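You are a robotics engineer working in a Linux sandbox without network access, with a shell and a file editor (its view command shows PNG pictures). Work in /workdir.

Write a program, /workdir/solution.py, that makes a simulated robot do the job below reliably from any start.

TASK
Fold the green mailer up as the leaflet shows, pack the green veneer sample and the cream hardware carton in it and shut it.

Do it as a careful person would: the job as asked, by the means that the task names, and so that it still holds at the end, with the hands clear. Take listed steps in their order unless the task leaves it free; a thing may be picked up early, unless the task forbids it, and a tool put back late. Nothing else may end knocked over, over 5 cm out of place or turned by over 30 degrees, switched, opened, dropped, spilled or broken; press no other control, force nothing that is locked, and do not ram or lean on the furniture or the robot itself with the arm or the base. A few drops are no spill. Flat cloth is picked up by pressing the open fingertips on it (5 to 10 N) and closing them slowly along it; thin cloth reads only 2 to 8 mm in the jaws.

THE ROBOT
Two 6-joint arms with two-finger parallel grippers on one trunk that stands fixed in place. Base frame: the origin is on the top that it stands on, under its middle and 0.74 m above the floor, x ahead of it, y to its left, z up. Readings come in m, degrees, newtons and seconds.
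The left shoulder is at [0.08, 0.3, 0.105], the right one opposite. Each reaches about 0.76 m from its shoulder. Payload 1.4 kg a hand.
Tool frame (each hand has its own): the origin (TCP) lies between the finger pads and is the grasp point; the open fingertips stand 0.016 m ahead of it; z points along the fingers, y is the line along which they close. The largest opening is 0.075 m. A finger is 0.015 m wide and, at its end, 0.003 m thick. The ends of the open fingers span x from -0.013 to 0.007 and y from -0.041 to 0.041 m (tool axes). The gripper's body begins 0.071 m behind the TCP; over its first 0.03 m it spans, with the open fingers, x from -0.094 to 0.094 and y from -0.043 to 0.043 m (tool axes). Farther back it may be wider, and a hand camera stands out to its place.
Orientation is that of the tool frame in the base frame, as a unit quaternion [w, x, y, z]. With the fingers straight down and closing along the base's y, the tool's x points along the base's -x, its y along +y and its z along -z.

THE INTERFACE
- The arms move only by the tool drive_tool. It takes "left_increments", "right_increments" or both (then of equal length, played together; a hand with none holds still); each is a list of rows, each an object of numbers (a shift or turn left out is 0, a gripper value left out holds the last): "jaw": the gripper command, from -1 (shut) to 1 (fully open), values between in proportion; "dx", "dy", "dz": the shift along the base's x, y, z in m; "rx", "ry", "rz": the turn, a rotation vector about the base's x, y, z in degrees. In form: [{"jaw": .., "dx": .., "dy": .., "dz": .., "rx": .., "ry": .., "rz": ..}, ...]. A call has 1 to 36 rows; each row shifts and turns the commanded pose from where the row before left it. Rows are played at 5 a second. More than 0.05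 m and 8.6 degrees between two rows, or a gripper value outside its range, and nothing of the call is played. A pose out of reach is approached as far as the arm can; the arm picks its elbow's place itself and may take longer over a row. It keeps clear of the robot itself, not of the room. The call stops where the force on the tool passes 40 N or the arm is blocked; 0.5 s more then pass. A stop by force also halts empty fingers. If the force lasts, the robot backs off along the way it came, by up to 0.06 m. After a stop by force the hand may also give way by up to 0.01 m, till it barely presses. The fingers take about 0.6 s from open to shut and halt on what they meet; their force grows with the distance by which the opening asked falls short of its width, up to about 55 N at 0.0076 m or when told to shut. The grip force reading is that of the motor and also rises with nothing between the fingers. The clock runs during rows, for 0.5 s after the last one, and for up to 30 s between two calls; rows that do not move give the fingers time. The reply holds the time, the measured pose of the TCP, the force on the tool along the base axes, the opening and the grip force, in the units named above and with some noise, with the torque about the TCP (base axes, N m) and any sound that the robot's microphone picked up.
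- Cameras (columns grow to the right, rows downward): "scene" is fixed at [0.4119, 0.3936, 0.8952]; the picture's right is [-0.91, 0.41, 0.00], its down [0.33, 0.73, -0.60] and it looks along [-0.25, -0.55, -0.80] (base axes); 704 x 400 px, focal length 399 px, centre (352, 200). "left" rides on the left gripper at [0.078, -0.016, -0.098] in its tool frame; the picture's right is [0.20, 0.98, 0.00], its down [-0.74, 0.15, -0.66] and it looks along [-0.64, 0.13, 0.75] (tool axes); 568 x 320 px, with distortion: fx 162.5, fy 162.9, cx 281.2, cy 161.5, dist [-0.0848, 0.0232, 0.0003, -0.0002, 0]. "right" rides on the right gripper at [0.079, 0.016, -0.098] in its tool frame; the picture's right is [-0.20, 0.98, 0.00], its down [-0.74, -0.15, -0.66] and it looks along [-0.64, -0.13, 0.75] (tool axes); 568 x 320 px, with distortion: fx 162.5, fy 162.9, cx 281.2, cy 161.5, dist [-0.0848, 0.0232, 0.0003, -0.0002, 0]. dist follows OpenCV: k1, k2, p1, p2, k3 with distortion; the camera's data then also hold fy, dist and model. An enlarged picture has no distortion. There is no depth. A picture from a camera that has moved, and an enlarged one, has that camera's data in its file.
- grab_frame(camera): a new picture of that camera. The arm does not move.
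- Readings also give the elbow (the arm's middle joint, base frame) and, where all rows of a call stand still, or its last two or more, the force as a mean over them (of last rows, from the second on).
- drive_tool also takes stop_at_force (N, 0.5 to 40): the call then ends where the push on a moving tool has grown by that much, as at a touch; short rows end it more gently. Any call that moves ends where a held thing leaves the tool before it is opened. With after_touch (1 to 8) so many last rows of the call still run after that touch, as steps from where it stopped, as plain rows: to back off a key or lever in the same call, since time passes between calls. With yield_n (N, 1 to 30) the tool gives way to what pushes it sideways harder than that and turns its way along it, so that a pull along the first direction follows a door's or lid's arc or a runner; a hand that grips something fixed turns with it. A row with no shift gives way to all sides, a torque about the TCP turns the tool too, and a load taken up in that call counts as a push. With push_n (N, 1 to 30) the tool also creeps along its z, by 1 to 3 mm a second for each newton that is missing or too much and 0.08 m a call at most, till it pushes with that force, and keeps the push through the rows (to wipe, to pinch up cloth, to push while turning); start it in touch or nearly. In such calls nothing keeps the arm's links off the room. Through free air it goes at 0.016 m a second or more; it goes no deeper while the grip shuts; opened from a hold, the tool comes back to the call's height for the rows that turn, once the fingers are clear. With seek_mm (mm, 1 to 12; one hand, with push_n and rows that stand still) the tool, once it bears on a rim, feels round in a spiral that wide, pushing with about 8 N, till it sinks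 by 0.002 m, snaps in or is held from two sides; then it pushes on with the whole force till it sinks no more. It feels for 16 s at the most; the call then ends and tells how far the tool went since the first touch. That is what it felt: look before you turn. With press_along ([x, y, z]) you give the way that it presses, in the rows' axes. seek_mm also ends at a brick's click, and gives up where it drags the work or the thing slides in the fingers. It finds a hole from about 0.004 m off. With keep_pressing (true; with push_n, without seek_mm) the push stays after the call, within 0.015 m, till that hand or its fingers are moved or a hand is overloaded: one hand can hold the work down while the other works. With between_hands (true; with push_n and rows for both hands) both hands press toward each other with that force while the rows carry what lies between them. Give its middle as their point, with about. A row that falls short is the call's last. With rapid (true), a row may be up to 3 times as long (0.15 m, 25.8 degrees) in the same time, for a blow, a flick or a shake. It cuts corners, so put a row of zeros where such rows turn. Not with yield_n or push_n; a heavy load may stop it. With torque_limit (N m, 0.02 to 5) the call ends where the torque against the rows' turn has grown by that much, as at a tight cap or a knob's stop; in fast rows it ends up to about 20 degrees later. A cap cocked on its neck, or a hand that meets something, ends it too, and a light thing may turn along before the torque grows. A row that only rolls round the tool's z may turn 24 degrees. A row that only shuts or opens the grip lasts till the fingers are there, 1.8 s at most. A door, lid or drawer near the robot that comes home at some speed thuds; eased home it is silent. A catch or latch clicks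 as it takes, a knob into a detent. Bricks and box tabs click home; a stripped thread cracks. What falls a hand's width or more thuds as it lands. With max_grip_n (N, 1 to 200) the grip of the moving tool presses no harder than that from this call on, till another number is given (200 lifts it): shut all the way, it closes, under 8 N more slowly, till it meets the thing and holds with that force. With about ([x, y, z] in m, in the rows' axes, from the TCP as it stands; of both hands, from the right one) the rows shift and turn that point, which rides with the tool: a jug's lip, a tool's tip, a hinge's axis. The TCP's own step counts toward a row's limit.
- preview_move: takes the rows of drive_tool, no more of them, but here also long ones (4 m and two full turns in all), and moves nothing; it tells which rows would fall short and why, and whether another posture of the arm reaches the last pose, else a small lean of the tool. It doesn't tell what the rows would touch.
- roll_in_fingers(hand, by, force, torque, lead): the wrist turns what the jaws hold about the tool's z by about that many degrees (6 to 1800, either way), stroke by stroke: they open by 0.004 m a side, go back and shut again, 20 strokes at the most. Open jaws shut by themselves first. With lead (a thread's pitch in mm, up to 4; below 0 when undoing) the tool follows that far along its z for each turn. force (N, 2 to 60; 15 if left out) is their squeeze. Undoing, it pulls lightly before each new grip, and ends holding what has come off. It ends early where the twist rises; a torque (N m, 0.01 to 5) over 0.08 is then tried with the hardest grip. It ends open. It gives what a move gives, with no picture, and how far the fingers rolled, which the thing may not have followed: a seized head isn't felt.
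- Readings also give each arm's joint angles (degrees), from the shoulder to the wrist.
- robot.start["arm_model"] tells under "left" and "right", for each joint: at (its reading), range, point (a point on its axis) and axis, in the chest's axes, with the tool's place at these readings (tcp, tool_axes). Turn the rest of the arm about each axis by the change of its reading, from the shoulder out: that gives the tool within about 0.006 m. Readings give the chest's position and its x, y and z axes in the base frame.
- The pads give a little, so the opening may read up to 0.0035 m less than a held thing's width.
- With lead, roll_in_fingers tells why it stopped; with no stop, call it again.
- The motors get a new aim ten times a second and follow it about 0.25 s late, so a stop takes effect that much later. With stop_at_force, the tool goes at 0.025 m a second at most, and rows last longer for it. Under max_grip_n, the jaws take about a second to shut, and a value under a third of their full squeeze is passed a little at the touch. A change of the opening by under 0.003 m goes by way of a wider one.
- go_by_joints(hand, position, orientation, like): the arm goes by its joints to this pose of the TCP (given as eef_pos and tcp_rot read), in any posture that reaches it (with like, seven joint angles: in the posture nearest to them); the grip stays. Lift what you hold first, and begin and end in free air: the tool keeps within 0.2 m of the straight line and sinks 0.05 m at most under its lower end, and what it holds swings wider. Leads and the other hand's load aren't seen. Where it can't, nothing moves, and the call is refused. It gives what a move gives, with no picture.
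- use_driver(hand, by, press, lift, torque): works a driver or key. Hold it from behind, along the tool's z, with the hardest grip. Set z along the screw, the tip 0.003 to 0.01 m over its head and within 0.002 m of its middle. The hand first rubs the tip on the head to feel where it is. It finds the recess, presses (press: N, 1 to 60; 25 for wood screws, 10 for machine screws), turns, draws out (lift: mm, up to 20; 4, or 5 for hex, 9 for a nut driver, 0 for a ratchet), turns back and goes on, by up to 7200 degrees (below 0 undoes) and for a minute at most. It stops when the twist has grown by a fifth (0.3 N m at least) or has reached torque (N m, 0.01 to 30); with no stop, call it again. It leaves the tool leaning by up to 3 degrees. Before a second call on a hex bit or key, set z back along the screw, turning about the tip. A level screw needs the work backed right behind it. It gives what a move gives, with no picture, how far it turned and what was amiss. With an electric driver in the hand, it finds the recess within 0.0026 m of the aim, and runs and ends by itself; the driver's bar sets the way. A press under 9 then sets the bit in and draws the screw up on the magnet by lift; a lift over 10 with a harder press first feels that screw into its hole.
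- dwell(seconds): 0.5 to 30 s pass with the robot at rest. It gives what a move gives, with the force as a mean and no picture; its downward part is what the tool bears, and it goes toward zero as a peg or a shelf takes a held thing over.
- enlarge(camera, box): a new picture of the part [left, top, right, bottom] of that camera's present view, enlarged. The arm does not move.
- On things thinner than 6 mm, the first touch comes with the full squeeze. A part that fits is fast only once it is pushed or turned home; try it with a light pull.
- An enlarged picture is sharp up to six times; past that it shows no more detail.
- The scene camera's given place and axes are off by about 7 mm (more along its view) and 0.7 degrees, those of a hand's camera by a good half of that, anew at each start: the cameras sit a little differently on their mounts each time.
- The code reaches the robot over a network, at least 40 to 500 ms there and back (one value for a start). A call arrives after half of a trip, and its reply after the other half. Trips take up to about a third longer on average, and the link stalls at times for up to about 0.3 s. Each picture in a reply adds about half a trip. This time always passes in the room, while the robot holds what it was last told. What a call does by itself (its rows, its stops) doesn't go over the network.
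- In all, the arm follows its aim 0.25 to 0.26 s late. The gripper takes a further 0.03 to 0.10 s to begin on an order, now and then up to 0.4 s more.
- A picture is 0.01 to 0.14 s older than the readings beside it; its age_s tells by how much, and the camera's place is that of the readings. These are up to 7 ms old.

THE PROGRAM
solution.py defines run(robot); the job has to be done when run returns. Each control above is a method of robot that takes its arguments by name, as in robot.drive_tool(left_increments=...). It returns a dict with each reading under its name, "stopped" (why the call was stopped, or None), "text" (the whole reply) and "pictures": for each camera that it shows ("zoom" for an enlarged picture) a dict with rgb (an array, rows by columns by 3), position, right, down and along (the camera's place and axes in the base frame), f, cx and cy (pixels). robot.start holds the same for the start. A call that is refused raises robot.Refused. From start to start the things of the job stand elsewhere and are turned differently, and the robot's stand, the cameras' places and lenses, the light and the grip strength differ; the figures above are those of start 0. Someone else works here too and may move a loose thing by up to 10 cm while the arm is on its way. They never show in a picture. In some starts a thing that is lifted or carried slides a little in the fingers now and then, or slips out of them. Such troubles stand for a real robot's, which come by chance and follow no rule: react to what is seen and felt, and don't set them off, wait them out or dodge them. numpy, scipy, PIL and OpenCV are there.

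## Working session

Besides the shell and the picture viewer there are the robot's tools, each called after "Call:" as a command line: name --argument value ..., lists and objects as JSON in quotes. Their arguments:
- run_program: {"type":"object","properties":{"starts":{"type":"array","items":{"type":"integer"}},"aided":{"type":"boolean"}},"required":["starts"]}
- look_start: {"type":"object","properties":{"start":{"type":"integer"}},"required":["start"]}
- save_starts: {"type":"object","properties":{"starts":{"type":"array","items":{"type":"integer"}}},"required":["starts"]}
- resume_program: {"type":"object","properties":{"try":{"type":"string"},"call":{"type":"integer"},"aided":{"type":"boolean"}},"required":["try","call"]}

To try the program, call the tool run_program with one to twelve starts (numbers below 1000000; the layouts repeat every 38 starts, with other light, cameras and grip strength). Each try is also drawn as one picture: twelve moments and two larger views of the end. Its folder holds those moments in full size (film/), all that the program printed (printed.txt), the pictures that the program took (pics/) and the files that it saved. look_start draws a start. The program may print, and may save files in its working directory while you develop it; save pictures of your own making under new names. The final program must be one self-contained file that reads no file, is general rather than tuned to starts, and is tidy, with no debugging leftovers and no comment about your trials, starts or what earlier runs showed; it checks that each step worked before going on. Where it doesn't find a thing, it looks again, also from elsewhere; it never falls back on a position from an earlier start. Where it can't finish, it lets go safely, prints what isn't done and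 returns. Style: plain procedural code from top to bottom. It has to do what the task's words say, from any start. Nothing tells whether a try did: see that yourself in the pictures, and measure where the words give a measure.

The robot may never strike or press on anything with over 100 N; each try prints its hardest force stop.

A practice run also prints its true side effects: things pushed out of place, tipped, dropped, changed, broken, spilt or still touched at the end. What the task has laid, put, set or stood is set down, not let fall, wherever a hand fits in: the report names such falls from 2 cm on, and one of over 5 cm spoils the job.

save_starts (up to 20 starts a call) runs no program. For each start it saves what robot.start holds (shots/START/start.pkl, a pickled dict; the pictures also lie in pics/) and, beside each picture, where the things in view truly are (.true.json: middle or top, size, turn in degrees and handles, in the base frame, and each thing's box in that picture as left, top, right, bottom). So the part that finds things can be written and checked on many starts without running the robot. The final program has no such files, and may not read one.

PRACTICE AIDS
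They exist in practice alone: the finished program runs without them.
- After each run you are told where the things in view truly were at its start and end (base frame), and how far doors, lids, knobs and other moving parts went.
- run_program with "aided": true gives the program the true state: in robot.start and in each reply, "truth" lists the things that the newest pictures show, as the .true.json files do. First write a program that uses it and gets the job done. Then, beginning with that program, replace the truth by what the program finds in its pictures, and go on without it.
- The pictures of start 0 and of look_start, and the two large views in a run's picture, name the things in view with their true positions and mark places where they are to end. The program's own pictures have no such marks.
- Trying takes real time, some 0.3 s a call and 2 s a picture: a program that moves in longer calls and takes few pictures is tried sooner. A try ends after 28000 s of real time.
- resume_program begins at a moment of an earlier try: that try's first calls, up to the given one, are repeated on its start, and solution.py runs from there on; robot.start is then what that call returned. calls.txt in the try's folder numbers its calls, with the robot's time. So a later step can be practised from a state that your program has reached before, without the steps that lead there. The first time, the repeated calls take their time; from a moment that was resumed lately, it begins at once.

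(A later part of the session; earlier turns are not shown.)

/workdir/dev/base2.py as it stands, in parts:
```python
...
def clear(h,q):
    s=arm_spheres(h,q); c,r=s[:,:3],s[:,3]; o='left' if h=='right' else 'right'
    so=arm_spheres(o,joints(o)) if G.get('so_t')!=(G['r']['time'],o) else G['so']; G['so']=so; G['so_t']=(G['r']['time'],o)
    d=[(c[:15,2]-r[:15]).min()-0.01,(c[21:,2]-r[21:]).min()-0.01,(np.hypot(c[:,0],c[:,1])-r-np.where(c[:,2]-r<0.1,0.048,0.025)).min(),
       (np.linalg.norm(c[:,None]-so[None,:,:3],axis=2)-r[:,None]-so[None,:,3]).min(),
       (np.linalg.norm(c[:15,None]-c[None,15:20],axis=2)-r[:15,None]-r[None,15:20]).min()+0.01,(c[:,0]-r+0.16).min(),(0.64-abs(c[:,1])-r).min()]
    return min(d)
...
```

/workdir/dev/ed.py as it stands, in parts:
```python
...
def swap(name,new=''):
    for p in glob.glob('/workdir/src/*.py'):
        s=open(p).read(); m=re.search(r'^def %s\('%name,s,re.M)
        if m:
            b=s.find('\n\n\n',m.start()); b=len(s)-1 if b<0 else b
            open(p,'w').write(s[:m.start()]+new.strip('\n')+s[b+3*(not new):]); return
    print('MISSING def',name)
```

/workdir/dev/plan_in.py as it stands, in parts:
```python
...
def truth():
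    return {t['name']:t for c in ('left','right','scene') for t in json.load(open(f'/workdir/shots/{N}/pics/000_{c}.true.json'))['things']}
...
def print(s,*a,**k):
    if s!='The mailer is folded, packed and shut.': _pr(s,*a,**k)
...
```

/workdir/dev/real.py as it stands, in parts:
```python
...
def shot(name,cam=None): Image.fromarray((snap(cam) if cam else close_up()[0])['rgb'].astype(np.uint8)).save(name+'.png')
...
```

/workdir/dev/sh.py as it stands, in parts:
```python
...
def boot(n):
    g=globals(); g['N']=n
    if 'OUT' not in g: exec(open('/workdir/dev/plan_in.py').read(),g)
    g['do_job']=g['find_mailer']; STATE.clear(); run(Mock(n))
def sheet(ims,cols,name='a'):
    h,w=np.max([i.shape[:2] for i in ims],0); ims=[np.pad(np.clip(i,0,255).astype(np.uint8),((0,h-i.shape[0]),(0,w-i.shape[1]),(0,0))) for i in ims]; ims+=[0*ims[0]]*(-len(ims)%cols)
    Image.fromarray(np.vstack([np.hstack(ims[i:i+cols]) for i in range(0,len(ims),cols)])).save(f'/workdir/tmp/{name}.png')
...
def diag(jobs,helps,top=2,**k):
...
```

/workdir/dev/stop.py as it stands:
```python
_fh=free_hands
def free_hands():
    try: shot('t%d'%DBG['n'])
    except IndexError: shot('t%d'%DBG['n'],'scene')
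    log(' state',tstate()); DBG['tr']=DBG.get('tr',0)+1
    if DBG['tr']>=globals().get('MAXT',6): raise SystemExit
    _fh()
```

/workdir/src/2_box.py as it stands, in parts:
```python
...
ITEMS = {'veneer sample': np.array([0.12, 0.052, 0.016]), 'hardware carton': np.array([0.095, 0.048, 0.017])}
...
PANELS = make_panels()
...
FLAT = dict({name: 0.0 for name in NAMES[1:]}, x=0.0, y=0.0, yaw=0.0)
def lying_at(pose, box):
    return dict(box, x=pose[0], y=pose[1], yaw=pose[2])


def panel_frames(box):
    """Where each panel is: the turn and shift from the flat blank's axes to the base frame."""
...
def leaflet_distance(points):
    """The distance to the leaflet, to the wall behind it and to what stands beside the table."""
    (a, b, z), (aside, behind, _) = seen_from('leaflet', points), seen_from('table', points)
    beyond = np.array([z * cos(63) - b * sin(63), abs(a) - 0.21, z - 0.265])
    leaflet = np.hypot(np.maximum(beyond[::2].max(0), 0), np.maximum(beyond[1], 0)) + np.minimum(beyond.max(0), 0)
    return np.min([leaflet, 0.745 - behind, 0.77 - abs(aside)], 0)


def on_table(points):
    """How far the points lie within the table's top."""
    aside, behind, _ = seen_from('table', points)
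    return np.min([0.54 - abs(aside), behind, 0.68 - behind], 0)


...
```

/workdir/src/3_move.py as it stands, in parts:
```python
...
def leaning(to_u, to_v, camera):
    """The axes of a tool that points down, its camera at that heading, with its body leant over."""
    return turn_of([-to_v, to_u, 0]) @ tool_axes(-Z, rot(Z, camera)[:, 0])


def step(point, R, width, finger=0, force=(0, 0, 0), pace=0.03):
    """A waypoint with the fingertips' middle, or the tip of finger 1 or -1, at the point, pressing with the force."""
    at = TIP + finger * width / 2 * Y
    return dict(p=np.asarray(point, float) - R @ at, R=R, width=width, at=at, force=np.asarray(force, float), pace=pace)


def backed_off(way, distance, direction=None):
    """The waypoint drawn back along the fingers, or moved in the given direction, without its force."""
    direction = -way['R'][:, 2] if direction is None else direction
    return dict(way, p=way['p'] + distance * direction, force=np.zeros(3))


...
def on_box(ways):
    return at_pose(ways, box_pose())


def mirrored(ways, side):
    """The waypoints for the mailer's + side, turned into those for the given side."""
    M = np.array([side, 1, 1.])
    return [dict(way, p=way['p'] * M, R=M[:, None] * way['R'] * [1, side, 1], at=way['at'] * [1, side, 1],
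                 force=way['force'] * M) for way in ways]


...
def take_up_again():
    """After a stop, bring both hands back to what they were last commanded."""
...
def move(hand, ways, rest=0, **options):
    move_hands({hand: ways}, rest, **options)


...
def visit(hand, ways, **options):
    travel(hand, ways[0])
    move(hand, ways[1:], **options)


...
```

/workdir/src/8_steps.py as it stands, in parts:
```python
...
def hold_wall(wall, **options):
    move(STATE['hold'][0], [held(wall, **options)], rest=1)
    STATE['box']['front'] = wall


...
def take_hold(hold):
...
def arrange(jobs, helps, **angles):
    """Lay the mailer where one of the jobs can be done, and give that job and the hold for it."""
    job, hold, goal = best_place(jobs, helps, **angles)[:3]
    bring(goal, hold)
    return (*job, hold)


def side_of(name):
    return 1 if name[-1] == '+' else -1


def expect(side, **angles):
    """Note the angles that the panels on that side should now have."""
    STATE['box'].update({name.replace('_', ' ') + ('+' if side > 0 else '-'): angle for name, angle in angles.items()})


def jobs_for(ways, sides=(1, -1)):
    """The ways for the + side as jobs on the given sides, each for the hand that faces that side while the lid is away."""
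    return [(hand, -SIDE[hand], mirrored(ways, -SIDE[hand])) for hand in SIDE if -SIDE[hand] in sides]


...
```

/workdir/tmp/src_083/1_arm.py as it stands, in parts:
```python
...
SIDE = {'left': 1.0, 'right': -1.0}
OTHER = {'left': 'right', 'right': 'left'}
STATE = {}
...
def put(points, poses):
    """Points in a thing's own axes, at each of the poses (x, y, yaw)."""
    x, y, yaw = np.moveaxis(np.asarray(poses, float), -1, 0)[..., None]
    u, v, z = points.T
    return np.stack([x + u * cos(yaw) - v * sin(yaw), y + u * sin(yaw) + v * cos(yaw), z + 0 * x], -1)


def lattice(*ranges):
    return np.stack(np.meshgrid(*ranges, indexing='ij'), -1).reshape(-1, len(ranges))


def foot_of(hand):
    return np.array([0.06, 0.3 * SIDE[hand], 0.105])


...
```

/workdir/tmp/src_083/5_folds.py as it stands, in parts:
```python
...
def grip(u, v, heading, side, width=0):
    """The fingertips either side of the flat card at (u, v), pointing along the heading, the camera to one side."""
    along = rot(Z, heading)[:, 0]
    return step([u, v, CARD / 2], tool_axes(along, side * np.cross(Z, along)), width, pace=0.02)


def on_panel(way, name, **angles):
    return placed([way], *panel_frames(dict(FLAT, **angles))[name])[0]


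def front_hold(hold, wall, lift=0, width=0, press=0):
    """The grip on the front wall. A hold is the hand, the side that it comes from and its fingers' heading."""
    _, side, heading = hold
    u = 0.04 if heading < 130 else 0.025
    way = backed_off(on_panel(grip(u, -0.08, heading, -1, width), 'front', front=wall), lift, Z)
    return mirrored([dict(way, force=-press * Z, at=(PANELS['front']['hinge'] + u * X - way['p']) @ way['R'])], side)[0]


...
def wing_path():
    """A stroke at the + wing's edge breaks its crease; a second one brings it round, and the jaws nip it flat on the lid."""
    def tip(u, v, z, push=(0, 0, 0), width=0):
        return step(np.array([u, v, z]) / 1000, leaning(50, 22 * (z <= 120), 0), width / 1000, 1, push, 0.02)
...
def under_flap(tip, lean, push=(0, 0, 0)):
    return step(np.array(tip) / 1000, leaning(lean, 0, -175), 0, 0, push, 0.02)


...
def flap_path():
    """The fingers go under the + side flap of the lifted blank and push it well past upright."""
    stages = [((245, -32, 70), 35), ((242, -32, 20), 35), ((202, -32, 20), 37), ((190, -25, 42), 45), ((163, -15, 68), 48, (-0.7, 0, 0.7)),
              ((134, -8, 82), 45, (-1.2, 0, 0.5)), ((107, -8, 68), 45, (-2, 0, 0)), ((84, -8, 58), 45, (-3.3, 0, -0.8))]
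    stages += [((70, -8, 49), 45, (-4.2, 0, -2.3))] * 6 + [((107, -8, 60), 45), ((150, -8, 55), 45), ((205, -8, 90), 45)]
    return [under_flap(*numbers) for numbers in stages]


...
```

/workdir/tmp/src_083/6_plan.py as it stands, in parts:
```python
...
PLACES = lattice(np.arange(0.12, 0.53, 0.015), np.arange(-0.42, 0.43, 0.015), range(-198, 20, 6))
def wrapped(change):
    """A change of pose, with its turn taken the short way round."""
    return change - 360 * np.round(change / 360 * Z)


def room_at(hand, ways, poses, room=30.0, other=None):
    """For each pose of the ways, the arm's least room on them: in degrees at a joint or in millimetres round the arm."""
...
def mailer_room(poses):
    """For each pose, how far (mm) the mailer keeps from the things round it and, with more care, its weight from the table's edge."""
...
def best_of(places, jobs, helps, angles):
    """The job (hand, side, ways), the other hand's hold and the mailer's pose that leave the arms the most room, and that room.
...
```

Call:
resume_program --try "083_start10" --call 398 --aided true

```text
start 10: the program ran to its end; ended at 999 s after 41 calls; force stops 0; side effects: sample box front is still touched; picture: runs/084_start10/film.png
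truly, at the start (base frame, m): green mailer middle [0.251, -0.143, 0.002], turned 79.0 degrees; green veneer sample middle [0.121, -0.561, 0.008], turned -66.0 degrees; green mailer inside top [0.247, -0.142, 0.003], turned 79.0 degrees; cream hardware carton middle [0.072, 0.109, 0.009], turned 37.0 degrees; green mailer left front ear middle [0.312, -0.277, 0.002], turned to -0.0 degrees (shut 90.0, open 0.0); green mailer front wall middle [0.336, -0.159, 0.002], turned to 0.0 degrees (shut 90.0, open 0.0); green mailer left outer wall middle [0.226, -0.269, 0.002], turned to -0.0 degrees (shut 90.0, open 0.0); green mailer left wall top middle [0.22, -0.303, 0.002], turned to 0.0 degrees (shut 90.0, open 0.0); green mailer left inner wall middle [0.214, -0.335, 0.002], turned to 0.0 degrees (shut 90.0, open 0.0); green mailer right front ear middle [0.358, -0.041, 0.002], turned to -0.0 degrees (shut 90.0, open 0.0); green mailer left back ear middle [0.144, -0.244, 0.002], turned to 0.0 degrees (shut 90.0, open 0.0); green mailer right inner wall middle [0.288, 0.05, 0.002], turned to 0.0 degrees (shut 90.0, open 0.0); green mailer back wall middle [0.165, -0.126, 0.002], turned to -0.0 degrees (shut 90.0, open 0.0); green mailer right outer wall middle [0.276, -0.016, 0.002], turned to -0.0 degrees (shut 90.0, open 0.0); green mailer left lid wing middle [0.06, -0.217, 0.002], turned to 0.0 degrees (shut 90.0, open 0.0); green mailer lid middle [0.082, -0.11, 0.002], turned to -0.0 degrees (shut 90.0, open 0.0)
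truly, at the end (base frame, m): green mailer middle [0.265, 0.021, 0.002], turned -101.0 degrees; green veneer sample middle [0.263, 0.021, 0.011], turned 81.0 degrees; green mailer inside top [0.269, 0.021, 0.003], turned -101.0 degrees; cream hardware carton middle [0.265, 0.021, 0.028], turned 79.0 degrees; green mailer front wall middle [0.208, 0.032, 0.032], turned to 88.3 degrees (shut 90.0, open 0.0); green mailer left front ear middle [0.251, 0.121, 0.031], turned to 89.5 degrees (shut 90.0, open 0.0); green mailer right lid wing middle [0.289, -0.069, 0.12], turned to 96.9 degrees (shut 90.0, open 0.0); green mailer left inner wall middle [0.282, 0.111, 0.032], turned to 85.4 degrees (shut 90.0, open 0.0); green mailer left outer wall middle [0.283, 0.118, 0.032], turned to 89.6 degrees (shut 90.0, open 0.0); green mailer left wall top middle [0.283, 0.115, 0.062], turned to 93.9 degrees (shut 90.0, open 0.0); green mailer right wall top middle [0.247, -0.072, 0.062], turned to 93.6 degrees (shut 90.0, open 0.0); green mailer back wall middle [0.321, 0.01, 0.032], turned to 87.4 degrees (shut 90.0, open 0.0); green mailer right outer wall middle [0.246, -0.075, 0.032], turned to 89.5 degrees (shut 90.0, open 0.0); green mailer right inner wall middle [0.247, -0.068, 0.032], turned to 85.7 degrees (shut 90.0, open 0.0); green mailer left lid wing middle [0.321, 0.099, 0.119], turned to 90.6 degrees (shut 90.0, open 0.0); green mailer lid middle [0.327, 0.009, 0.117], turned to -1.5 degrees (shut 90.0, open 0.0)
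truly, parts that move: green mailer left front ear turns from 90 (shut) to 0 (open) degrees: -0 at the start, -0.2 to 109.2 on the way, 89.5 at the end; green mailer front wall turns from 90 (shut) to 0 (open) degrees: 0 at the start, 0 to 90.5 on the way, 88.3 at the end; green mailer left outer wall turns from 90 (shut) to 0 (open) degrees: -0 at the start, -0 to 92.1 on the way, 89.6 at the end; green mailer left wall top turns from 90 (shut) to 0 (open) degrees: 0 at the start, -0.1 to 98.2 on the way, 93.9 at the end; green mailer left inner wall turns from 90 (shut) to 0 (open) degrees: 0 at the start, -0.2 to 107.8 on the way, 85.4 at the end; green mailer right front ear turns from 90 (shut) to 0 (open) degrees: -0 at the start, -0.5 to 90 on the way, 89.5 at the end; green mailer left back ear turns from 90 (shut) to 0 (open) degrees: 0 at the start, 0 to 97.2 on the way, 89.5 at the end; green mailer right inner wall turns from 90 (shut) to 0 (open) degrees: 0 at the start, -0.1 to 107.3 on the way, 85.7 at the end
```

```bash
cd /workdir; ./lt 84 10 0-500; python3 - <<'E'
import glob,numpy as np
from PIL import Image
f=sorted(glob.glob('runs/084_start10/s[0-9]*.png')); print(len(f))
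ims=[Image.open(x).resize((300,240)) for x in [f[i] for i in (2,3,7,8,9,10,11,12)]]
S=Image.new('RGB',(1200,480))
for i,m in enumerate(ims): S.paste(m,(i%4*300,i//4*240))
S.save('tmp/a.png')
E
```

```text
>#402 fold_wing wing+; plan r13(26,2,-101) -1 125; .404 fo897 l[-1 0 -2]F[0 -1 10]w2; .407 fo898 r[0 2 -2]F[1 1 0]w0; .409 fo898 r[0 7 -1]F[-1 1 0]w0 w+=6; .411 fo898 r[-2 2 0]F[1 5 -1]w0 B=91 L=8 w+=42; .413 fo898 r[-3 2 0]F[1 4 1]w0; .415 fo898 r[0 -1 -2]F[0 -1 -1]w0 L=1 w+=19; .417 fo898 r[-1 0 -2]F[0 -1 0]w0; .419 fo898 r[0 2 -1]F[0 1 0]w0; .421 fo898 r[-1 -2 1]F[0 3 0]w0 L=7 w+=33; .423 fo898 r[3 2 -5]F[2 4 0]w0 w+=62; .425 fo898 r[-1 0 -4]F[2 -2 -1]w54 L=-0 w+=76; .427 fo898 r[0 0 -4]F[2 0 -1]w52 w+=113; .429 fo898 r[-2 -4 -1]F[2 -2 0]w42 B=88 L=-3 w+=132; .431 fo898 r[-3 0 -1]F[-1 0 0]w6 L=3 w+=172; .433 fo898 r[-3 0 -1]F[-1 0 0]w6; .435 fo898 r[-3 0 -1]F[-2 1 0]w6; .437 fo900 r[-2 -1 -1]F[1 -1 1]w34 L=-1 w+=144; .439 fo900 r[-2 2 -1]F[-1 1 0]w34 w+=97; END#439 t999 real1310 F88 B87 L-2 T0 o+90 t+94 i+86 fe+90 be+90 w+97 o-90 t-94 i-85 fe-90 be-90 w-91; cpu4 dwell 1:1 grab_ 3:3 enlar 18:18 drive 19:47
18
```

```bash
cd /workdir; cat > tmp/x.py <<'E'
MAXT=1
def fold_wing(name):
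    hand, _, ways, hold = arrange(jobs_for(wing_path(), [side_of(name)]), lambda hold, side: [front_hold(hold, 88, press=10)])
    take_hold(hold)
    hold_wall(88, press=10)
    visit(hand, on_box(ways[:11]), max_grip_n=200)
    shot('s1')
    move(hand, on_box(ways[11:12]))
    shot('s2')
    raise SystemExit
E
./mk dev/real.py dev/res.py dev/stop.py tmp/x.py; cat tmp/plan_all.txt
```

```text
0 OK L52 drag3(2,0); 1 OK L51 drag3(2,0); 2 OK L46 drag3(0,-4); 4 OK L48 drag3(6,-8); 8 OK L50 drag17(2,-4) drag3(6,14); 5 OK L51 drag17(-8,4); 9 OK L46; 10 OK L48 firs:l7(27,-3,-96)125 firs:l7(27,-3,-96)125; 16 OK L48 drag17(6,-4); 13 OK L52 drag3(4,10) firs:l6(26,2,-96)135 firs:l6(26,2,-96)135; 17 OK L44; 18 OK L53 drag17(-6,2) drag3(2,2); 19 OK L51 drag16(0,4) drag3(2,-4); 20 OK L52 drag17(10,-2); 21 OK L46 drag3(2,-6); 23 OK L49 drag17(6,-2) drag16(-4,0); 22 OK L53 drag3(0,14) firs:r6(26,-10,-90)125 firs:r6(26,-10,-90)125; 24 OK L50 drag17(-4,0) drag3(0,2); 26 OK L47; 29 OK L53 drag3(6,0); 28 OK L48; 31 OK L53 drag3(2,-12); 30 OK L48 drag3(4,-8) firs:r8(27,2,-84)125 firs:r8(27,2,-84)125; 32 OK L53; 33 OK L46 drag3(-2,8); 34 OK L50; 35 OK L55 drag17(0,2) drag3(2,0); 36 OK L49 drag3(0,6); 3 FAIL there is no place where both hands reach the maile fold:26>fold_ear:210>arrange:68>best_place:20>best_place:84 L18 plac:l4(30,-39,-54)-100 drag17(-2,-2) drag3(2,-4) plac:l4(29,-42,-60)-100 plac:l4(29,-42,-60)-100 drag3(-3,7); 6 FAIL there is no place where both hands reach the maile fold:26>raise_flap:219>arrange:68>best_place:20>best_place:84 L26 plac:l4(30,-39,-54)-100 plac:l4(30,-39,-54)-100 plac:l4(30,-39,-54)-100 ear:l7(24,-7,-78)100 flap:r6(24,-9,-90)125; 11 FAIL the left arm finds no free way find_mailer:10>rest:11>travel:210 L0; 7 FAIL there is no place where both hands reach the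 maile fold:26>raise_flap:219>arrange:68>best_place:20>best_place:84 L23 plac:l4(30,-39,-54)-100 drag16(16,2) drag3(16,-24) plac:l4(33,-42,-48)-100 plac:l4(33,-42,-48)-100 ear:l4(24,-7,-72)125 flap:r6(24,-9,-90)125; 12 FAIL there is no place where both hands reach the maile fold:26>fold_ear:210>arrange:68>best_place:20>best_place:84 L18 plac:l4(32,-39,-48)-100 drag17(-14,-2) plac:l4(30,-40,-54)-100 plac:l4(30,-40,-54)-100 ear:l4(21,-7,-60)125 drag3(-3,7) drag3(-3,7); 15 FAIL there is no place where both hands reach the maile fold:26>fold_ear:210>arrange:68>best_place:20>best_place:84 L19 plac:l4(32,-39,-48)-100 drag3(2,-10) plac:l4(29,-42,-60)-100 plac:l4(29,-42,-60)-100 ear:l4(21,-7,-60)125 drag3(-3,7) drag3(-3,7); 27 FAIL there is no place where both hands reach the maile fold:26>fold_ear:210>arrange:68>best_place:20>best_place:84 L18 plac:l4(32,-37,-48)-100 drag3(6,-10) plac:l4(30,-39,-54)-100 plac:l4(30,-39,-54)-100 drag3(-3,7); 25 FAIL there is no place where both hands reach the maile fold:26>fold_ear:210>arrange:68>best_place:20>best_place:84 L14 plac:r4(29,35,-126)-100 drag3(6,12) plac:r4(29,38,-120)-100 plac:r4(29,38,-120)-100; 37 FAIL there is no place where both hands reach the maile fold:26>raise_flap:219>arrange:68>best_place:20>best_place:84 L23 plac:l4(30,-39,-54)-100 drag3(2,-4) plac:l4(29,-40,-60)-100 plac:l4(29,-40,-60)-100 ear:l7(23,-7,-84)100 flap:r8(24,-7,-90)125; 14 OK L55 plac:l4(32,-42,-48)-100 drag3(-4,6) plac:l4(32,-42,-48)-100 drag3(3,-7) drag3(3,-7) drag3(3,-7) drag3(3,-7) plac:l4(32,-42,-48)-100 back:r1(29,-25,-108)125 firs:l6(26,11,-90)125 firs:l6(26,11,-90)125; 
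```

Call:
resume_program --try "083_start10" --call 398 --aided true

```text
start 10: the program ran to its end; ended at 983 s after 10 calls; force stops 0; side effects: sample box front is still touched; sample box right dust is still touched; picture: runs/085_start10/film.png
truly, at the start (base frame, m): green mailer middle [0.251, -0.143, 0.002], turned 79.0 degrees; green veneer sample middle [0.121, -0.561, 0.008], turned -66.0 degrees; green mailer inside top [0.247, -0.142, 0.003], turned 79.0 degrees; cream hardware carton middle [0.072, 0.109, 0.009], turned 37.0 degrees; green mailer left front ear middle [0.312, -0.277, 0.002], turned to -0.0 degrees (shut 90.0, open 0.0); green mailer front wall middle [0.336, -0.159, 0.002], turned to 0.0 degrees (shut 90.0, open 0.0); green mailer left outer wall middle [0.226, -0.269, 0.002], turned to -0.0 degrees (shut 90.0, open 0.0); green mailer left wall top middle [0.22, -0.303, 0.002], turned to 0.0 degrees (shut 90.0, open 0.0); green mailer left inner wall middle [0.214, -0.335, 0.002], turned to 0.0 degrees (shut 90.0, open 0.0); green mailer right front ear middle [0.358, -0.041, 0.002], turned to -0.0 degrees (shut 90.0, open 0.0); green mailer left back ear middle [0.144, -0.244, 0.002], turned to 0.0 degrees (shut 90.0, open 0.0); green mailer right inner wall middle [0.288, 0.05, 0.002], turned to 0.0 degrees (shut 90.0, open 0.0); green mailer back wall middle [0.165, -0.126, 0.002], turned to -0.0 degrees (shut 90.0, open 0.0); green mailer right outer wall middle [0.276, -0.016, 0.002], turned to -0.0 degrees (shut 90.0, open 0.0); green mailer left lid wing middle [0.06, -0.217, 0.002], turned to 0.0 degrees (shut 90.0, open 0.0); green mailer lid middle [0.082, -0.11, 0.002], turned to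 -0.0 degrees (shut 90.0, open 0.0)
truly, at the end (base frame, m): green mailer middle [0.265, 0.021, 0.002], turned -101.0 degrees; green veneer sample middle [0.263, 0.021, 0.011], turned 81.0 degrees; cream hardware carton middle [0.265, 0.021, 0.028], turned 79.0 degrees; green mailer right lid wing middle [0.284, -0.062, 0.118], turned to 112.2 degrees (shut 90.0, open 0.0); green mailer front wall middle [0.208, 0.032, 0.032], turned to 88.5 degrees (shut 90.0, open 0.0); green mailer left front ear middle [0.251, 0.121, 0.031], turned to 89.5 degrees (shut 90.0, open 0.0); green mailer left inner wall middle [0.282, 0.111, 0.032], turned to 85.3 degrees (shut 90.0, open 0.0); green mailer left outer wall middle [0.283, 0.118, 0.032], turned to 89.6 degrees (shut 90.0, open 0.0); green mailer left wall top middle [0.282, 0.115, 0.062], turned to 94.0 degrees (shut 90.0, open 0.0); green mailer right wall top middle [0.247, -0.072, 0.062], turned to 93.8 degrees (shut 90.0, open 0.0); green mailer lid middle [0.319, 0.011, 0.118], turned to -1.7 degrees (shut 90.0, open 0.0); green mailer right outer wall middle [0.246, -0.075, 0.032], turned to 89.6 degrees (shut 90.0, open 0.0); green mailer right inner wall middle [0.247, -0.068, 0.032], turned to 85.5 degrees (shut 90.0, open 0.0); green mailer tuck flap middle [0.32, 0.011, 0.199], turned to -0.7 degrees (shut 90.0, open 0.0); green mailer back wall middle [0.319, 0.011, 0.032], turned to 91.2 degrees (shut 90.0, open 0.0); green mailer left lid wing middle [0.313, 0.1, 0.118], turned to 90.6 degrees (shut 90.0, open 0.0)
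truly, parts that move: green mailer left front ear turns from 90 (shut) to 0 (open) degrees: -0 at the start, -0 to 89.5 on the way, 89.5 at the end; green mailer front wall turns from 90 (shut) to 0 (open) degrees: 0 at the start, 0 to 89.1 on the way, 88.5 at the end; green mailer left outer wall turns from 90 (shut) to 0 (open) degrees: -0 at the start, -0 to 89.6 on the way, 89.6 at the end; green mailer left wall top turns from 90 (shut) to 0 (open) degrees: 0 at the start, 0 to 94.1 on the way, 94 at the end; green mailer left inner wall turns from 90 (shut) to 0 (open) degrees: 0 at the start, 0 to 85.3 on the way, 85.3 at the end; green mailer right front ear turns from 90 (shut) to 0 (open) degrees: -0 at the start, -0 to -0 on the way, -0 at the end; green mailer left back ear turns from 90 (shut) to 0 (open) degrees: 0 at the start, 0 to 0 on the way, 0 at the end; green mailer right inner wall turns from 90 (shut) to 0 (open) degrees: 0 at the start, 0 to 85.5 on the way, 85.5 at the end
```

```bash
cd /workdir; ./ed <<'E'
sub('5',"""tip(114, 35, 116, (-1.3, -2.7, 0)), tip(101, 22, 124, (-2.7, -1.3, 0))]
    nip = [tip(102, 24, 128, -2 * X, 54), tip(80, 26, 130, -3 * X, 52),""","""tip(114, 35, 116, (-1.3, -2.7, 0))]
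    second += [tip(101, 22, 124, (-2.7, -1.3, 0))] * 2
    nip = [tip(102, 24, 128, -2 * X, 54)] * 6 + [tip(80, 26, 130, -3 * X, 52),""")
sub('5',"[tip(65, 56, 132)] * 3","[tip(65, 56, 132)] * 5")
E
cat > dev/map.py <<'E'
def topmap(n=None,extra=[]):
    im=np.full((420,620,3),255,np.uint8); f=lambda p:(int(310-p[1]*330),int(280-p[0]*330))
    g=lattice(np.arange(-.42,.85,.003),np.arange(-.93,.93,.003),[0])
    for m,c in ((on_table(g)>0,(225,215,190)),(leaflet_distance(g+.02*Z)<0.004,(90,90,255))):
        u,v=(310-g[m,1]*330).astype(int),(280-g[m,0]*330).astype(int); im[np.clip(v,0,419),u]=c
    for h in SIDE: cv2.circle(im,f(foot_of(h)),18,(0,0,0),-1)
    cv2.circle(im,f([0,0]),17,(90,90,90),-1)
    for b,c in [(STATE['box'],(0,130,0))]+[(lying_at(p,FLAT),(255,0,0)) for p in extra]:
        for k,(R,t) in panel_frames(b).items(): cv2.polylines(im,[np.array([f(R@np.r_[o,0]+t) for o in PANELS[k]['outline']])],True,c)
    for k,p in STATE['items'].items(): cv2.polylines(im,[np.array([f(x) for x in put(np.array([[-.5,-.5,0],[-.5,.5,0],[.5,.5,0],[.5,-.5,0]])*ITEMS[k],p)])],True,(200,100,0),2)
    for x in(.2,.4,.6): cv2.line(im,f([x,.9]),f([x,-.9]),(200,200,200))
    cv2.putText(im,str(n),(5,25),0,.8,(0,0,0),2); return im
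E
cat > tmp/q.py <<'E'
exec(open('/workdir/dev/sh.py').read()); exec(open('dev/map.py').read())
ims=[]
for n in (3,6,7,11,12,14):
    try: boot(n)
    except Exception as e: print(n,e)
    T=truth(); STATE['items']={k:np.r_[T[c+k]['centre'][:2],T[c+k]['yaw']] for k,c in zip(ITEMS,('green ','cream '))}
    print(n,STATE['table'],STATE['leaflet']); ims.append(topmap(n))
sheet(ims,2)
E
python3 tmp/q.py; sed -n 75,95p src/2_box.py
```

```text
3 [  0.069  -0.377 -47.35 ] [  0.424  -0.071 -45.   ]
6 [  0.14  -0.45 -45.  ] [  0.472  -0.121 -46.2  ]
7 [  0.087  -0.437 -45.15 ] [  0.449  -0.104 -49.   ]
Stopped because the left arm finds no free way: the mailer is not folded up or packed or shut.
11 [  0.21  -0.52 -45.  ] [  0.516  -0.207 -56.7  ]
12 [  0.071  -0.371 -44.325] [  0.387  -0.043 -39.   ]
14 [ -0.062   0.018 -89.8  ] [  0.422   0.05  -90.   ]
def ball_gap(balls, others):
    """The least gap between each set of balls and the others."""
    c, o = balls[..., :3], np.swapaxes(others, -1, -2)
    squares = (c * c).sum(-1)[..., None] - 2 * c @ o[..., :3, :] + (o[..., :3, :] ** 2).sum(-2, keepdims=True)
    return (np.sqrt(np.maximum(squares, 0)) - balls[..., 3:] - o[..., 3:, :]).min((-1, -2), initial=1)


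def seen_from(name, points):
    """The points along the leaflet's or the table's front edge, behind that edge and above the table."""
    x, y, yaw = STATE[name]
    return np.moveaxis((points - [x, y, 0]) @ rot(Z, yaw), -1, 0)


def leaflet_distance(points):
    """The distance to the leaflet, to the wall behind it and to what stands beside the table."""
    (a, b, z), (aside, behind, _) = seen_from('leaflet', points), seen_from('table', points)
    beyond = np.array([z * cos(63) - b * sin(63), abs(a) - 0.21, z - 0.265])
    leaflet = np.hypot(np.maximum(beyond[::2].max(0), 0), np.maximum(beyond[1], 0)) + np.minimum(beyond.max(0), 0)
    return np.min([leaflet, 0.745 - behind, 0.77 - abs(aside)], 0)
```

View /workdir/tmp/a.png

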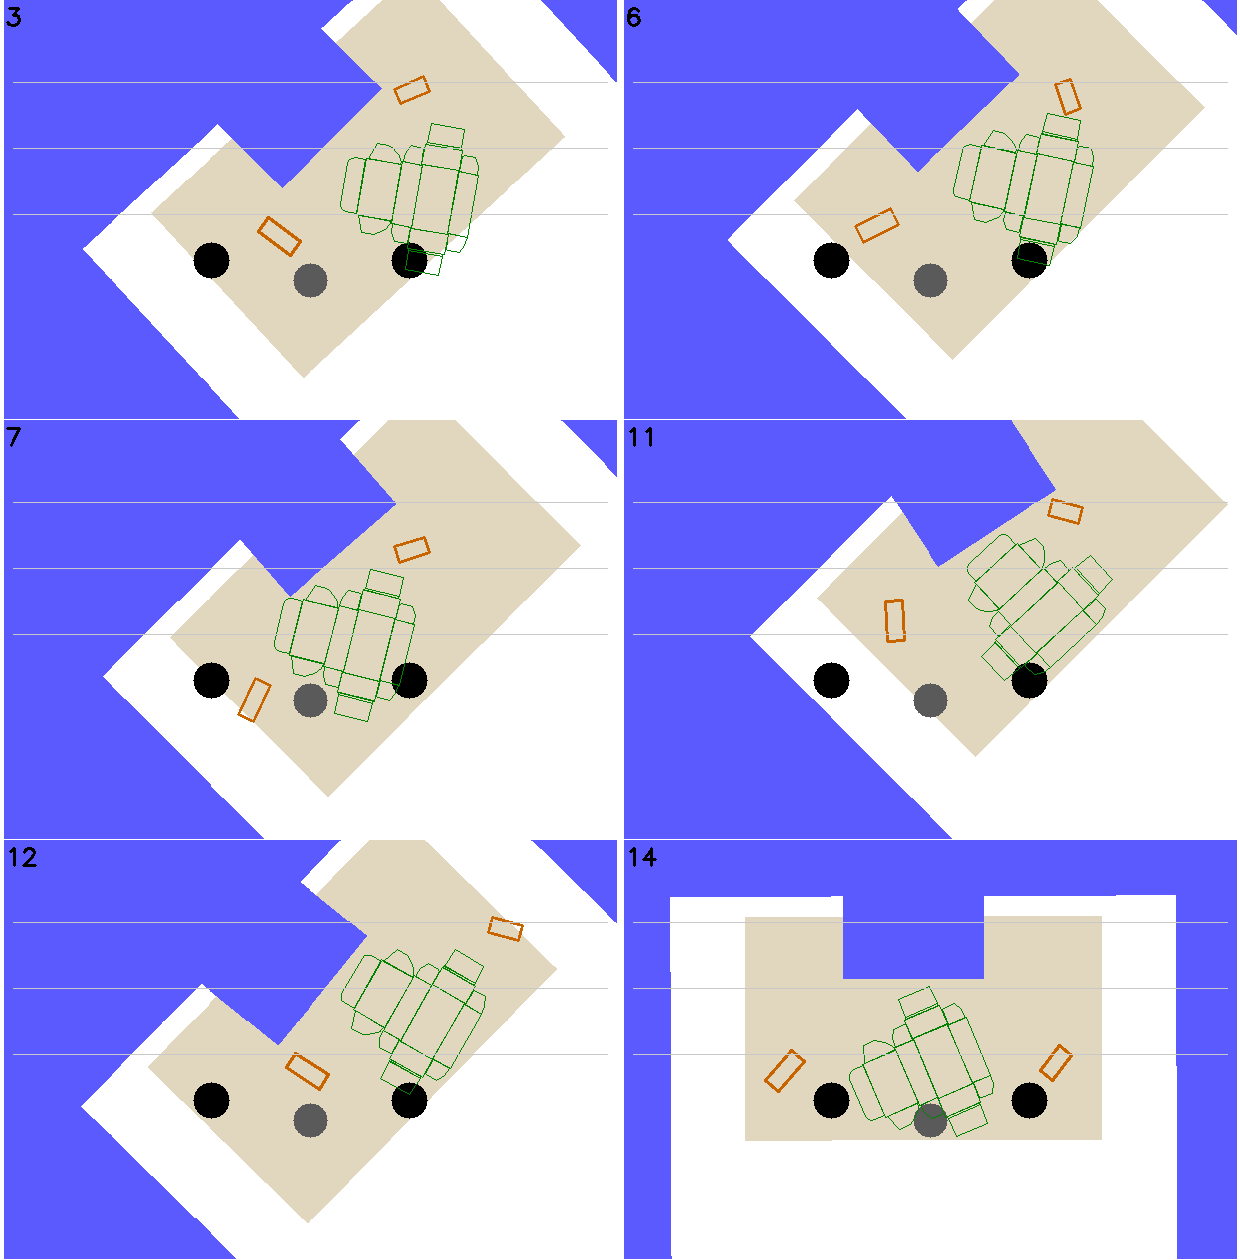

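```bash
cd /workdir; cat > dev/stepsB.py <<'E'
exec(open('/workdir/dev/sh.py').read())
class Got(Exception): pass
def catch(j,h,**k): raise Got(j,h,k)
def ask(f,*a):
    g=globals(); old=g['best_place']; g['best_place']=catch
    try: f(*a)
    except Got as e: return e.args
    finally: g['best_place']=old
def stages(first='-'):
    second='+' if first=='-' else '-'; B=STATE['box']
    B.update(front=63); yield 'back',ask(back_wall_place)
    B.update(back=40); yield 'over',ask(overfold_back_wall,'back')
    B.update(back=52)
    for n in ('front ear'+first,'back ear'+first,'front ear'+second,'back ear'+second): yield n,ask(fold_ear,n); B[n]=60
    for t in (second,first): yield 'flap'+t,ask(raise_flap,'outer'+t); expect(side_of(t),outer=58,front_ear=80,back_ear=72)
    B.update(back=48); yield 'first'+first,ask(roll_first_wall,'outer'+first)
    B.update(back=85,front=84); expect(side_of(first),outer=90,top=85,inner=95,front_ear=90,back_ear=90); STATE['folded'].append(1)
    yield 'second'+second,ask(roll_second_wall,'outer'+second)
    expect(side_of(second),outer=90,top=85,inner=95,front_ear=90,back_ear=90); STATE['folded'].append(1); B.update(back=88,front=88)
    for t in '+-': yield 'seat'+t,ask(seat_wall,'outer'+t)
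    for t in '+-': yield 'wing'+t,ask(fold_wing,'wing'+t); B['wing'+t]=91
    yield 'lid',ask(lay_lid,'lid')
def start(n):
    g=globals(); keep=g['rest']; g['rest']=lambda h:None; boot(n); g['rest']=keep
def table(n,only='',first='-',detail=0):
    start(n); out=[]
    for name,(j,h,k) in stages(first):
        if only and not re.search(only,name): continue
        c=best_of(PLACES[::3] if not detail else PLACES,j,h,k)
        out.append(name+':'+('%s%.0f(%.0f,%.0f,%.0f)%d'%(c[0][0][0],c[3],*wrapped(c[2])*[100,100,1],c[1][2]*(-1 if c[1][1]==c[0][1] else 1)) if c else 'NONE'))
        if detail: print(n,out.pop()); diag(j,h,detail,**k)
    if out: print(n,*out,flush=True)
E
cat > tmp/q.py <<'E'
exec(open('/workdir/dev/stepsB.py').read())
from multiprocessing import Pool
Pool(2).map(table,[3,12,6,11],1)
E
time python3 tmp/q.py
```

```text
12 back:NONE over:r13(33,-31,-132)135 front ear-:NONE back ear-:NONE front ear+:r4(32,-30,-120)135 back ear+:r9(29,-28,-126)125 flap+:r3(33,-31,-132)125 flap-:NONE first-:NONE second+:r12(32,-16,-102)125 seat+:r11(29,-13,-96)125 seat-:l13(36,-28,-108)125 wing+:r12(14,6,-84)100 wing-:l13(30,-34,-48)-100 lid:l13(26,-12,-102)100
3 back:NONE over:r12(32,-31,-132)135 front ear-:l7(21,-4,-60)125 back ear-:NONE front ear+:r5(24,-10,-72)125 back ear+:r12(21,-12,-84)125 flap+:r1(33,-31,-132)125 flap-:NONE first-:NONE second+:r13(35,-19,-108)125 seat+:r13(35,-19,-108)125 seat-:l13(33,-27,-114)125 wing+:r13(20,5,-96)100 wing-:l13(27,-36,-60)-100 lid:l13(26,-9,-96)125
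6 back:NONE over:r12(32,-31,-132)135 front ear-:l13(23,-4,-60)125 back ear-:l4(26,-10,-72)125 front ear+:r8(24,-7,-66)125 back ear+:r13(23,-13,-96)125 flap+:r4(24,-10,-90)125 flap-:NONE first-:NONE second+:r13(35,-19,-108)125 seat+:r13(35,-19,-108)125 seat-:l13(36,-28,-108)125 wing+:r13(24,2,-102)125 wing-:l13(29,-34,-48)-100 lid:r13(24,-7,-84)125
11 back:NONE over:r11(24,-12,-84)125 front ear-:l11(29,-12,-84)125 back ear-:l13(29,-12,-84)100 front ear+:r9(29,-12,-84)125 back ear+:r13(27,-19,-108)125 flap+:r13(26,-3,-84)100 flap-:l5(24,-10,-108)100 first-:NONE second+:r13(36,-22,-114)125 seat+:r13(36,-22,-114)125 seat-:l13(33,-27,-114)125 wing+:r13(27,-3,-120)125 wing-:l13(30,-13,-78)125 lid:r13(26,-10,-90)125
real	0m44.945s
user	1m20.095s
sys	0m3.768s
```

```bash
cd /workdir; sed -n 1,45p src/1_arm.py | grep -n "JOINT_\|SIDE\|TIP"; cat > tmp/q.py <<'E'
exec(open('/workdir/dev/stepsB.py').read())
table(12,'ear-|flap|first',detail=1)
table(12,'first',first='+',detail=1)
table(27,'ear|flap|first',detail=1)
table(27,'first',first='+',detail=1)
for n in (3,6,7,11,12,15,27,37,25,14): start(n); L=STATE['leaflet']; print(n,L,put(np.array([[-.21,0,0],[.21,0,0]]),L)[:,:2].ravel(),STATE['table'])
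E
time python3 tmp/q.py; ls tmp/*.py dev
```

```text
15:SIDE = {'left': 1.0, 'right': -1.0}
26:JOINT_LOW = np.array([-148, -88, 24, -88, 2, -118.])
27:JOINT_HIGH = np.array([173, 118, 175, 88, 178, 118.])
30:TIP = np.array([-0.001, 0, 0.015])
12 front ear-:NONE
l alone30 28 n259 (-1, 100) [  0.36  -0.21 -54.  ] 28J4@0 40table@6 62J3@6 / 27J3@1 33J4@0 40table@2 gap-46 w3b9-w0b13 card131 w11b26
12 back ear-:NONE
l alone15 6 n9 (-1, 100) [  0.3   -0.39 -84.  ] 9J6@6 13J3@1 14leaf@1 / 20own@0 21J3@1 22J4@0 gap-3 w5b14-w0b14 card44 w2b26
12 flap+:r3(33,-31,-132)125
r alone19 3 n0 (-1, 135) [   0.33    -0.315 -132.   ] 2J4@16 39table@0 83own@7 / 8table@3 19J3@2 26leaf@0 gap121 w8b14-w0b3 card90 w8b26
12 flap-:NONE
l alone0 -
12 first-:NONE
l alone0 -
12 first+:r8(30,-18,-108)125
r alone14 8 n1 (-1, 125) [   0.3    -0.18 -108.  ] -1own@15 10J4@29 14table@35 / 11J3@10 15table@11 16leaf@4 gap43 w38b3-w1b3 card39 w35b26
27 front ear-:l10(21,-6,-60)125
l alone30 28 n293 (-1, 100) [  0.36   -0.195 -48.   ] 29J4@0 40table@6 60J5@6 / 28J3@1 34J4@0 40table@2 gap-46 w3b9-w0b13 card133 w11b26
27 back ear-:NONE
l alone16 10 n10 (-1, 100) [  0.315  -0.375 -84.   ] 9leaf@0 10J6@6 13J3@1 / 21J3@1 24J4@0 26own@0 gap-3 w5b14-w0b14 card44 w2b26
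27 front ear+:r5(24,-12,-78)125
r alone30 27 n112 (1, 135) [   0.42    -0.255 -198.   ] 29J4@10 40table@10 47J5@6 / 27table@2 27J3@2 60leaf@1 gap-60 w0b9-w0b11 card121 w6b26
27 back ear+:r13(21,-12,-90)125
r alone30 17 n45 (-1, 135) [  0.21   -0.105 -90.   ] 13own@5 17J4@10 18J3@6 / 17table@1 19post@0 33J3@0 gap126 w6b14-w0b7 card73 w1b16
27 flap+:r3(33,-31,-132)125
r alone19 3 n0 (-1, 100) [  0.21   -0.105 -90.   ] 3J4@16 22J3@8 23own@14 / 4post@3 25J4@2 39table@3 gap87 w8b14-w0b9 card77 w15b16
27 flap-:NONE
l alone4 -
27 first-:NONE
l alone3 -
27 first+:r8(30,-18,-108)125
r alone14 8 n1 (-1, 135) [   0.3    -0.18 -108.  ] -1own@15 10J4@29 14table@35 / 11J3@10 11leaf@4 15table@11 gap44 w38b3-w1b3 card39 w35b26
3 [  0.424  -0.071 -45.   ] [ 0.275  0.077  0.572 -0.22 ] [  0.069  -0.377 -47.35 ]
6 [  0.472  -0.121 -46.2  ] [ 0.326  0.031  0.617 -0.272] [  0.14  -0.45 -45.  ]
7 [  0.449  -0.104 -49.   ] [ 0.311  0.054  0.587 -0.263] [  0.087  -0.437 -45.15 ]
11 [  0.516  -0.207 -56.7  ] [ 0.4   -0.032  0.631 -0.383] [  0.21  -0.52 -45.  ]
12 [  0.387  -0.043 -39.   ] [ 0.224  0.089  0.55  -0.175] [  0.071  -0.371 -44.325]
15 [  0.42   -0.079 -41.7  ] [ 0.264  0.061  0.577 -0.219] [  0.078  -0.409 -45.6  ]
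27 [  0.443  -0.085 -42.   ] [ 0.287  0.056  0.599 -0.225] [  0.119  -0.433 -44.175]
37 [  0.5    -0.142 -43.   ] [ 0.347  0.002  0.654 -0.285] [  0.17  -0.48 -45.  ]
25 [   0.402    0.028 -135.   ] [ 0.55   0.177  0.253 -0.12 ] [   0.084    0.358 -137.825]
14 [  0.422   0.05  -90.   ] [ 0.422  0.26   0.422 -0.16 ] [ -0.062   0.018 -89.8  ]
tmp/a.py
tmp/b1.py
tmp/body.py
tmp/cal.py
tmp/cal2.py
tmp/cal3.py
tmp/d.py
tmp/f.py
tmp/fg.py
tmp/g.py
tmp/lay.py
tmp/o.py
tmp/o1.py
tmp/o2.py
tmp/o3.py
tmp/old_side.py
tmp/ov.py
tmp/prof.py
tmp/q.py
tmp/q2.py
tmp/r.py
tmp/r2.py
tmp/rect.py
tmp/s.py
tmp/t.py
tmp/t1.py
tmp/t2.py
tmp/t3.py
tmp/top.py
tmp/x.py
tmp/y.py

dev:
base0.py
base1.py
base2.py
body.py
cal26.py
e1.py
e10.py
e11.py
e12.py
e2.py
e3.py
e4.py
e5.py
e6.py
e7.py
e8.py
e9.py
ed.py
h.py
insist.py
items.py
kin.py
lib.py
looks.py
map.py
mock.py
model.py
mont.py
opt.py
plan.py
plan_in.py
probe.py
real.py
res.py
sh.py
slow.py
stepsB.py
stop.py
titems.py
x.py
x1.py
x2.py
x2b.py
x3.py
x4.py
x5.py
x6_lid.py
real	1m9.637s
user	1m1.999s
sys	0m7.111s
```

```bash
cd /workdir; grep -h -o "w[+-]=[0-9-]*" runs/083_start1[0378]/log.txt | head -20 | tr '\n' ' '; cat > tmp/q.py <<'E'
exec(open('/workdir/dev/stepsB.py').read())
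from multiprocessing import Pool
PLACES = lattice(np.arange(0.12, 0.62, 0.015), np.arange(-0.51, 0.2, 0.015), range(-198, 164, 6))
HOLDS = list(product(SIDE, (1, -1), (125, 100, 135,85)))
def front_hold(hold, wall, lift=0, width=0, press=0):
    _, side, heading = hold
    u = {135:.025,85:-.03}.get(heading,.04)
    way = backed_off(on_panel(grip(u, -0.08, heading, -1, width), 'front', front=wall), lift, Z)
    return mirrored([dict(way, force=-press * Z, at=(PANELS['front']['hinge'] + u * X - way['p']) @ way['R'])], side)[0]
def go(a):
    n,s=a
    def jobs_for(ways, sides=(1, -1)): return [(hand, s*SIDE[hand], mirrored(ways, s*SIDE[hand])) for hand in SIDE if s*SIDE[hand] in sides]
    globals()['jobs_for']=jobs_for; print(s,end=' ')
    table(n,'back|ear|flap|first|second',first='+')
Pool(2).map(go,[(12,-1),(12,1),(27,-1),(27,1)],1)
E
time python3 tmp/q.py
```

```text
w-=27 w-=13 w-=172 w-=91 w+=18 w+=21 w+=17 w+=20 w+=172 w+=91 w-=28 w-=25 w-=12 w-=172 w-=91 w+=172 w+=91 w+=27 w+=25 w+=13 1 12 back:NONE front ear+:NONE back ear+:NONE front ear-:r3(23,-12,114)125 back ear-:NONE flap-:NONE flap+:NONE first+:NONE second-:NONE
-1 12 back:NONE front ear+:r4(32,-30,-120)135 back ear+:r9(29,-28,-126)125 front ear-:NONE back ear-:l9(30,-39,-84)-85 flap-:NONE flap+:r12(38,-21,-120)100 first+:r3(29,-16,-102)125 second-:l3(26,-10,-72)135
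-1 27 back:NONE front ear+:r5(24,-10,-72)125 back ear+:r13(21,-10,-90)125 front ear-:l6(23,-7,-66)125 back ear-:l9(27,-34,-84)-85 flap-:NONE flap+:r12(38,-21,-120)100 first+:r3(29,-16,-102)125 second-:l12(27,-12,-84)125
1 27 back:NONE front ear+:l8(23,-4,102)135 back ear+:NONE front ear-:r7(23,-10,108)125 back ear-:NONE flap-:NONE flap+:NONE first+:NONE second-:NONE
real	0m22.719s
user	0m40.774s
sys	0m2.698s
```

```bash
cd /workdir; ./ed <<'E'
sub('6',"(125, 100, 135)","(125, 100, 135, 85)")
sub('5',"u = 0.04 if heading < 130 else 0.025","u = {135: 0.025, 85: -0.03}.get(heading, 0.04)")
sub('6',"np.arange(-0.42, 0.43, 0.015)","np.arange(-0.45, 0.46, 0.015)")
swap('under_flap','''def under_flap(tip, lean, push=(0, 0, 0), stance=(0, -175)):
    return step(np.array(tip) / 1000, leaning(lean, *stance), 0, 0, push, 0.02)
''')
sub('5',"def flap_path():","def flap_path(stance=(0, -175)):")
sub('5',"[under_flap(*numbers) for numbers in stages]","[under_flap(*numbers, stance=stance) for numbers in stages]")
E
cat >> dev/stepsB.py <<'E'
import copy
def prep(ns,only,first='+',k=1):
    "states and helps for one stage on several layouts"
    L=[]
    for n in ns:
        start(n)
        for name,(j,h,kw) in stages(first):
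            if name==only:
                P=PLACES[np.random.default_rng(0).random(len(PLACES))<1/k]; P=P[mailer_room(P)>1]; P=P[room_at(OTHER[j[0][0]],[],P)>0]
                L.append((n,{a:(copy.deepcopy(b) if a in('box','folded') else b) for a,b in STATE.items()},P,j,h,kw)); break
    return L
def rate(L,ways,helps=None):
    out=[]
    for n,S,P,j,h,kw in L:
        STATE.clear(); STATE.update(S); c=best_of(P,[(a,s,mirrored(ways,s)) for a,s,_ in j],helps or h,kw)
        out.append((c[3],'%.0f(%.0f,%.0f,%.0f)%d'%(c[3],*wrapped(c[2])*[100,100,1],c[1][2]*(-1 if c[1][1]==c[0][1] else 1))) if c else (0,'-'))
    return min(o[0] for o in out),' '.join(o[1] for o in out)
E
cat > tmp/q.py <<'E'
exec(open('/workdir/dev/stepsB.py').read())
from multiprocessing import Pool
L=prep([12,27,3],'flap-',k=2)
def go(s): return s,rate(L,flap_path(s))
for s,r in Pool(2).map(go,list(product((0,-20,20),(-175,-145,-120,-90,-60,-30,0,60,90,130))),1):
    if r[0]>0: print(s,r[1])
E
time python3 tmp/q.py
```

```text
(0, -145) 1(32,-39,-96)-85 2(30,-39,-102)-85 2(30,-39,-102)-85
(0, -120) 13(30,-37,-84)-85 13(32,-34,-84)-85 13(27,-40,-90)-85
(0, -90) 13(30,-36,-78)-85 13(30,-27,-60)-85 13(30,-36,-78)-85
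(0, -60) 13(30,-36,-78)-85 13(33,-24,-42)-85 13(30,-36,-78)-85
(0, -30) 13(30,-36,-66)-85 13(30,-28,-72)-85 13(30,-36,-66)-85
(0, 0) 13(30,-37,-72)-85 13(30,-27,-66)-85 13(30,-37,-72)-85
(0, 60) 13(30,-36,-78)-85 13(30,-27,-60)-85 13(30,-36,-78)-85
(0, 90) 13(30,-37,-84)-85 13(32,-28,-60)-85 13(30,-34,-78)-85
(0, 130) 10(47,-27,-36)-85 9(41,-25,-42)-85 9(41,-25,-42)-85
(-20, -145) 7(32,-42,-102)-85 8(32,-42,-108)-85 8(32,-42,-108)-85
(-20, -120) 11(33,-36,-78)-85 11(30,-30,-78)-85 11(33,-36,-78)-85
(-20, -90) 13(32,-36,-90)-85 13(30,-25,-78)-85 13(32,-36,-90)-85
(-20, -60) 13(33,-36,-78)-85 13(30,-30,-78)-85 13(30,-33,-78)-85
(-20, -30) 13(32,-37,-72)-85 13(30,-25,-72)-85 13(27,-40,-90)-85
(-20, 0) 13(32,-36,-90)-85 13(32,-33,-90)-85 13(32,-34,-90)-85
(-20, 60) 2(30,-37,-90)-85 4(35,-22,-72)100 6(33,-18,-66)100
(-20, 90) 13(35,-39,-78)-85 13(30,-30,-78)-85 13(32,-31,-78)-85
(-20, 130) 1(41,-25,-48)-85 5(42,-22,-42)-85 1(41,-25,-48)-85
(20, -120) 12(30,-37,-84)-85 12(30,-34,-84)-85 13(30,-34,-84)-85
(20, -90) 13(30,-37,-60)-85 13(29,-25,-60)-85 13(27,-39,-72)-85
(20, -60) 13(30,-36,-66)-85 13(30,-30,-54)-85 13(29,-36,-66)-85
(20, -30) 13(41,-36,-42)-125 13(42,-28,-66)85 13(39,-28,-30)-125
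(20, 0) 13(30,-36,-66)-85 13(42,-28,-66)85 13(42,-28,-66)85
(20, 60) 13(30,-36,-66)-85 13(29,-30,-54)-85 13(29,-34,-66)-85
(20, 90) 13(30,-36,-66)-85 13(30,-28,-54)-85 13(30,-36,-66)-85
(20, 130) 13(33,-30,-48)-85 13(33,-30,-48)-85 13(33,-30,-48)-85
real	0m33.251s
user	0m56.222s
sys	0m1.813s
```

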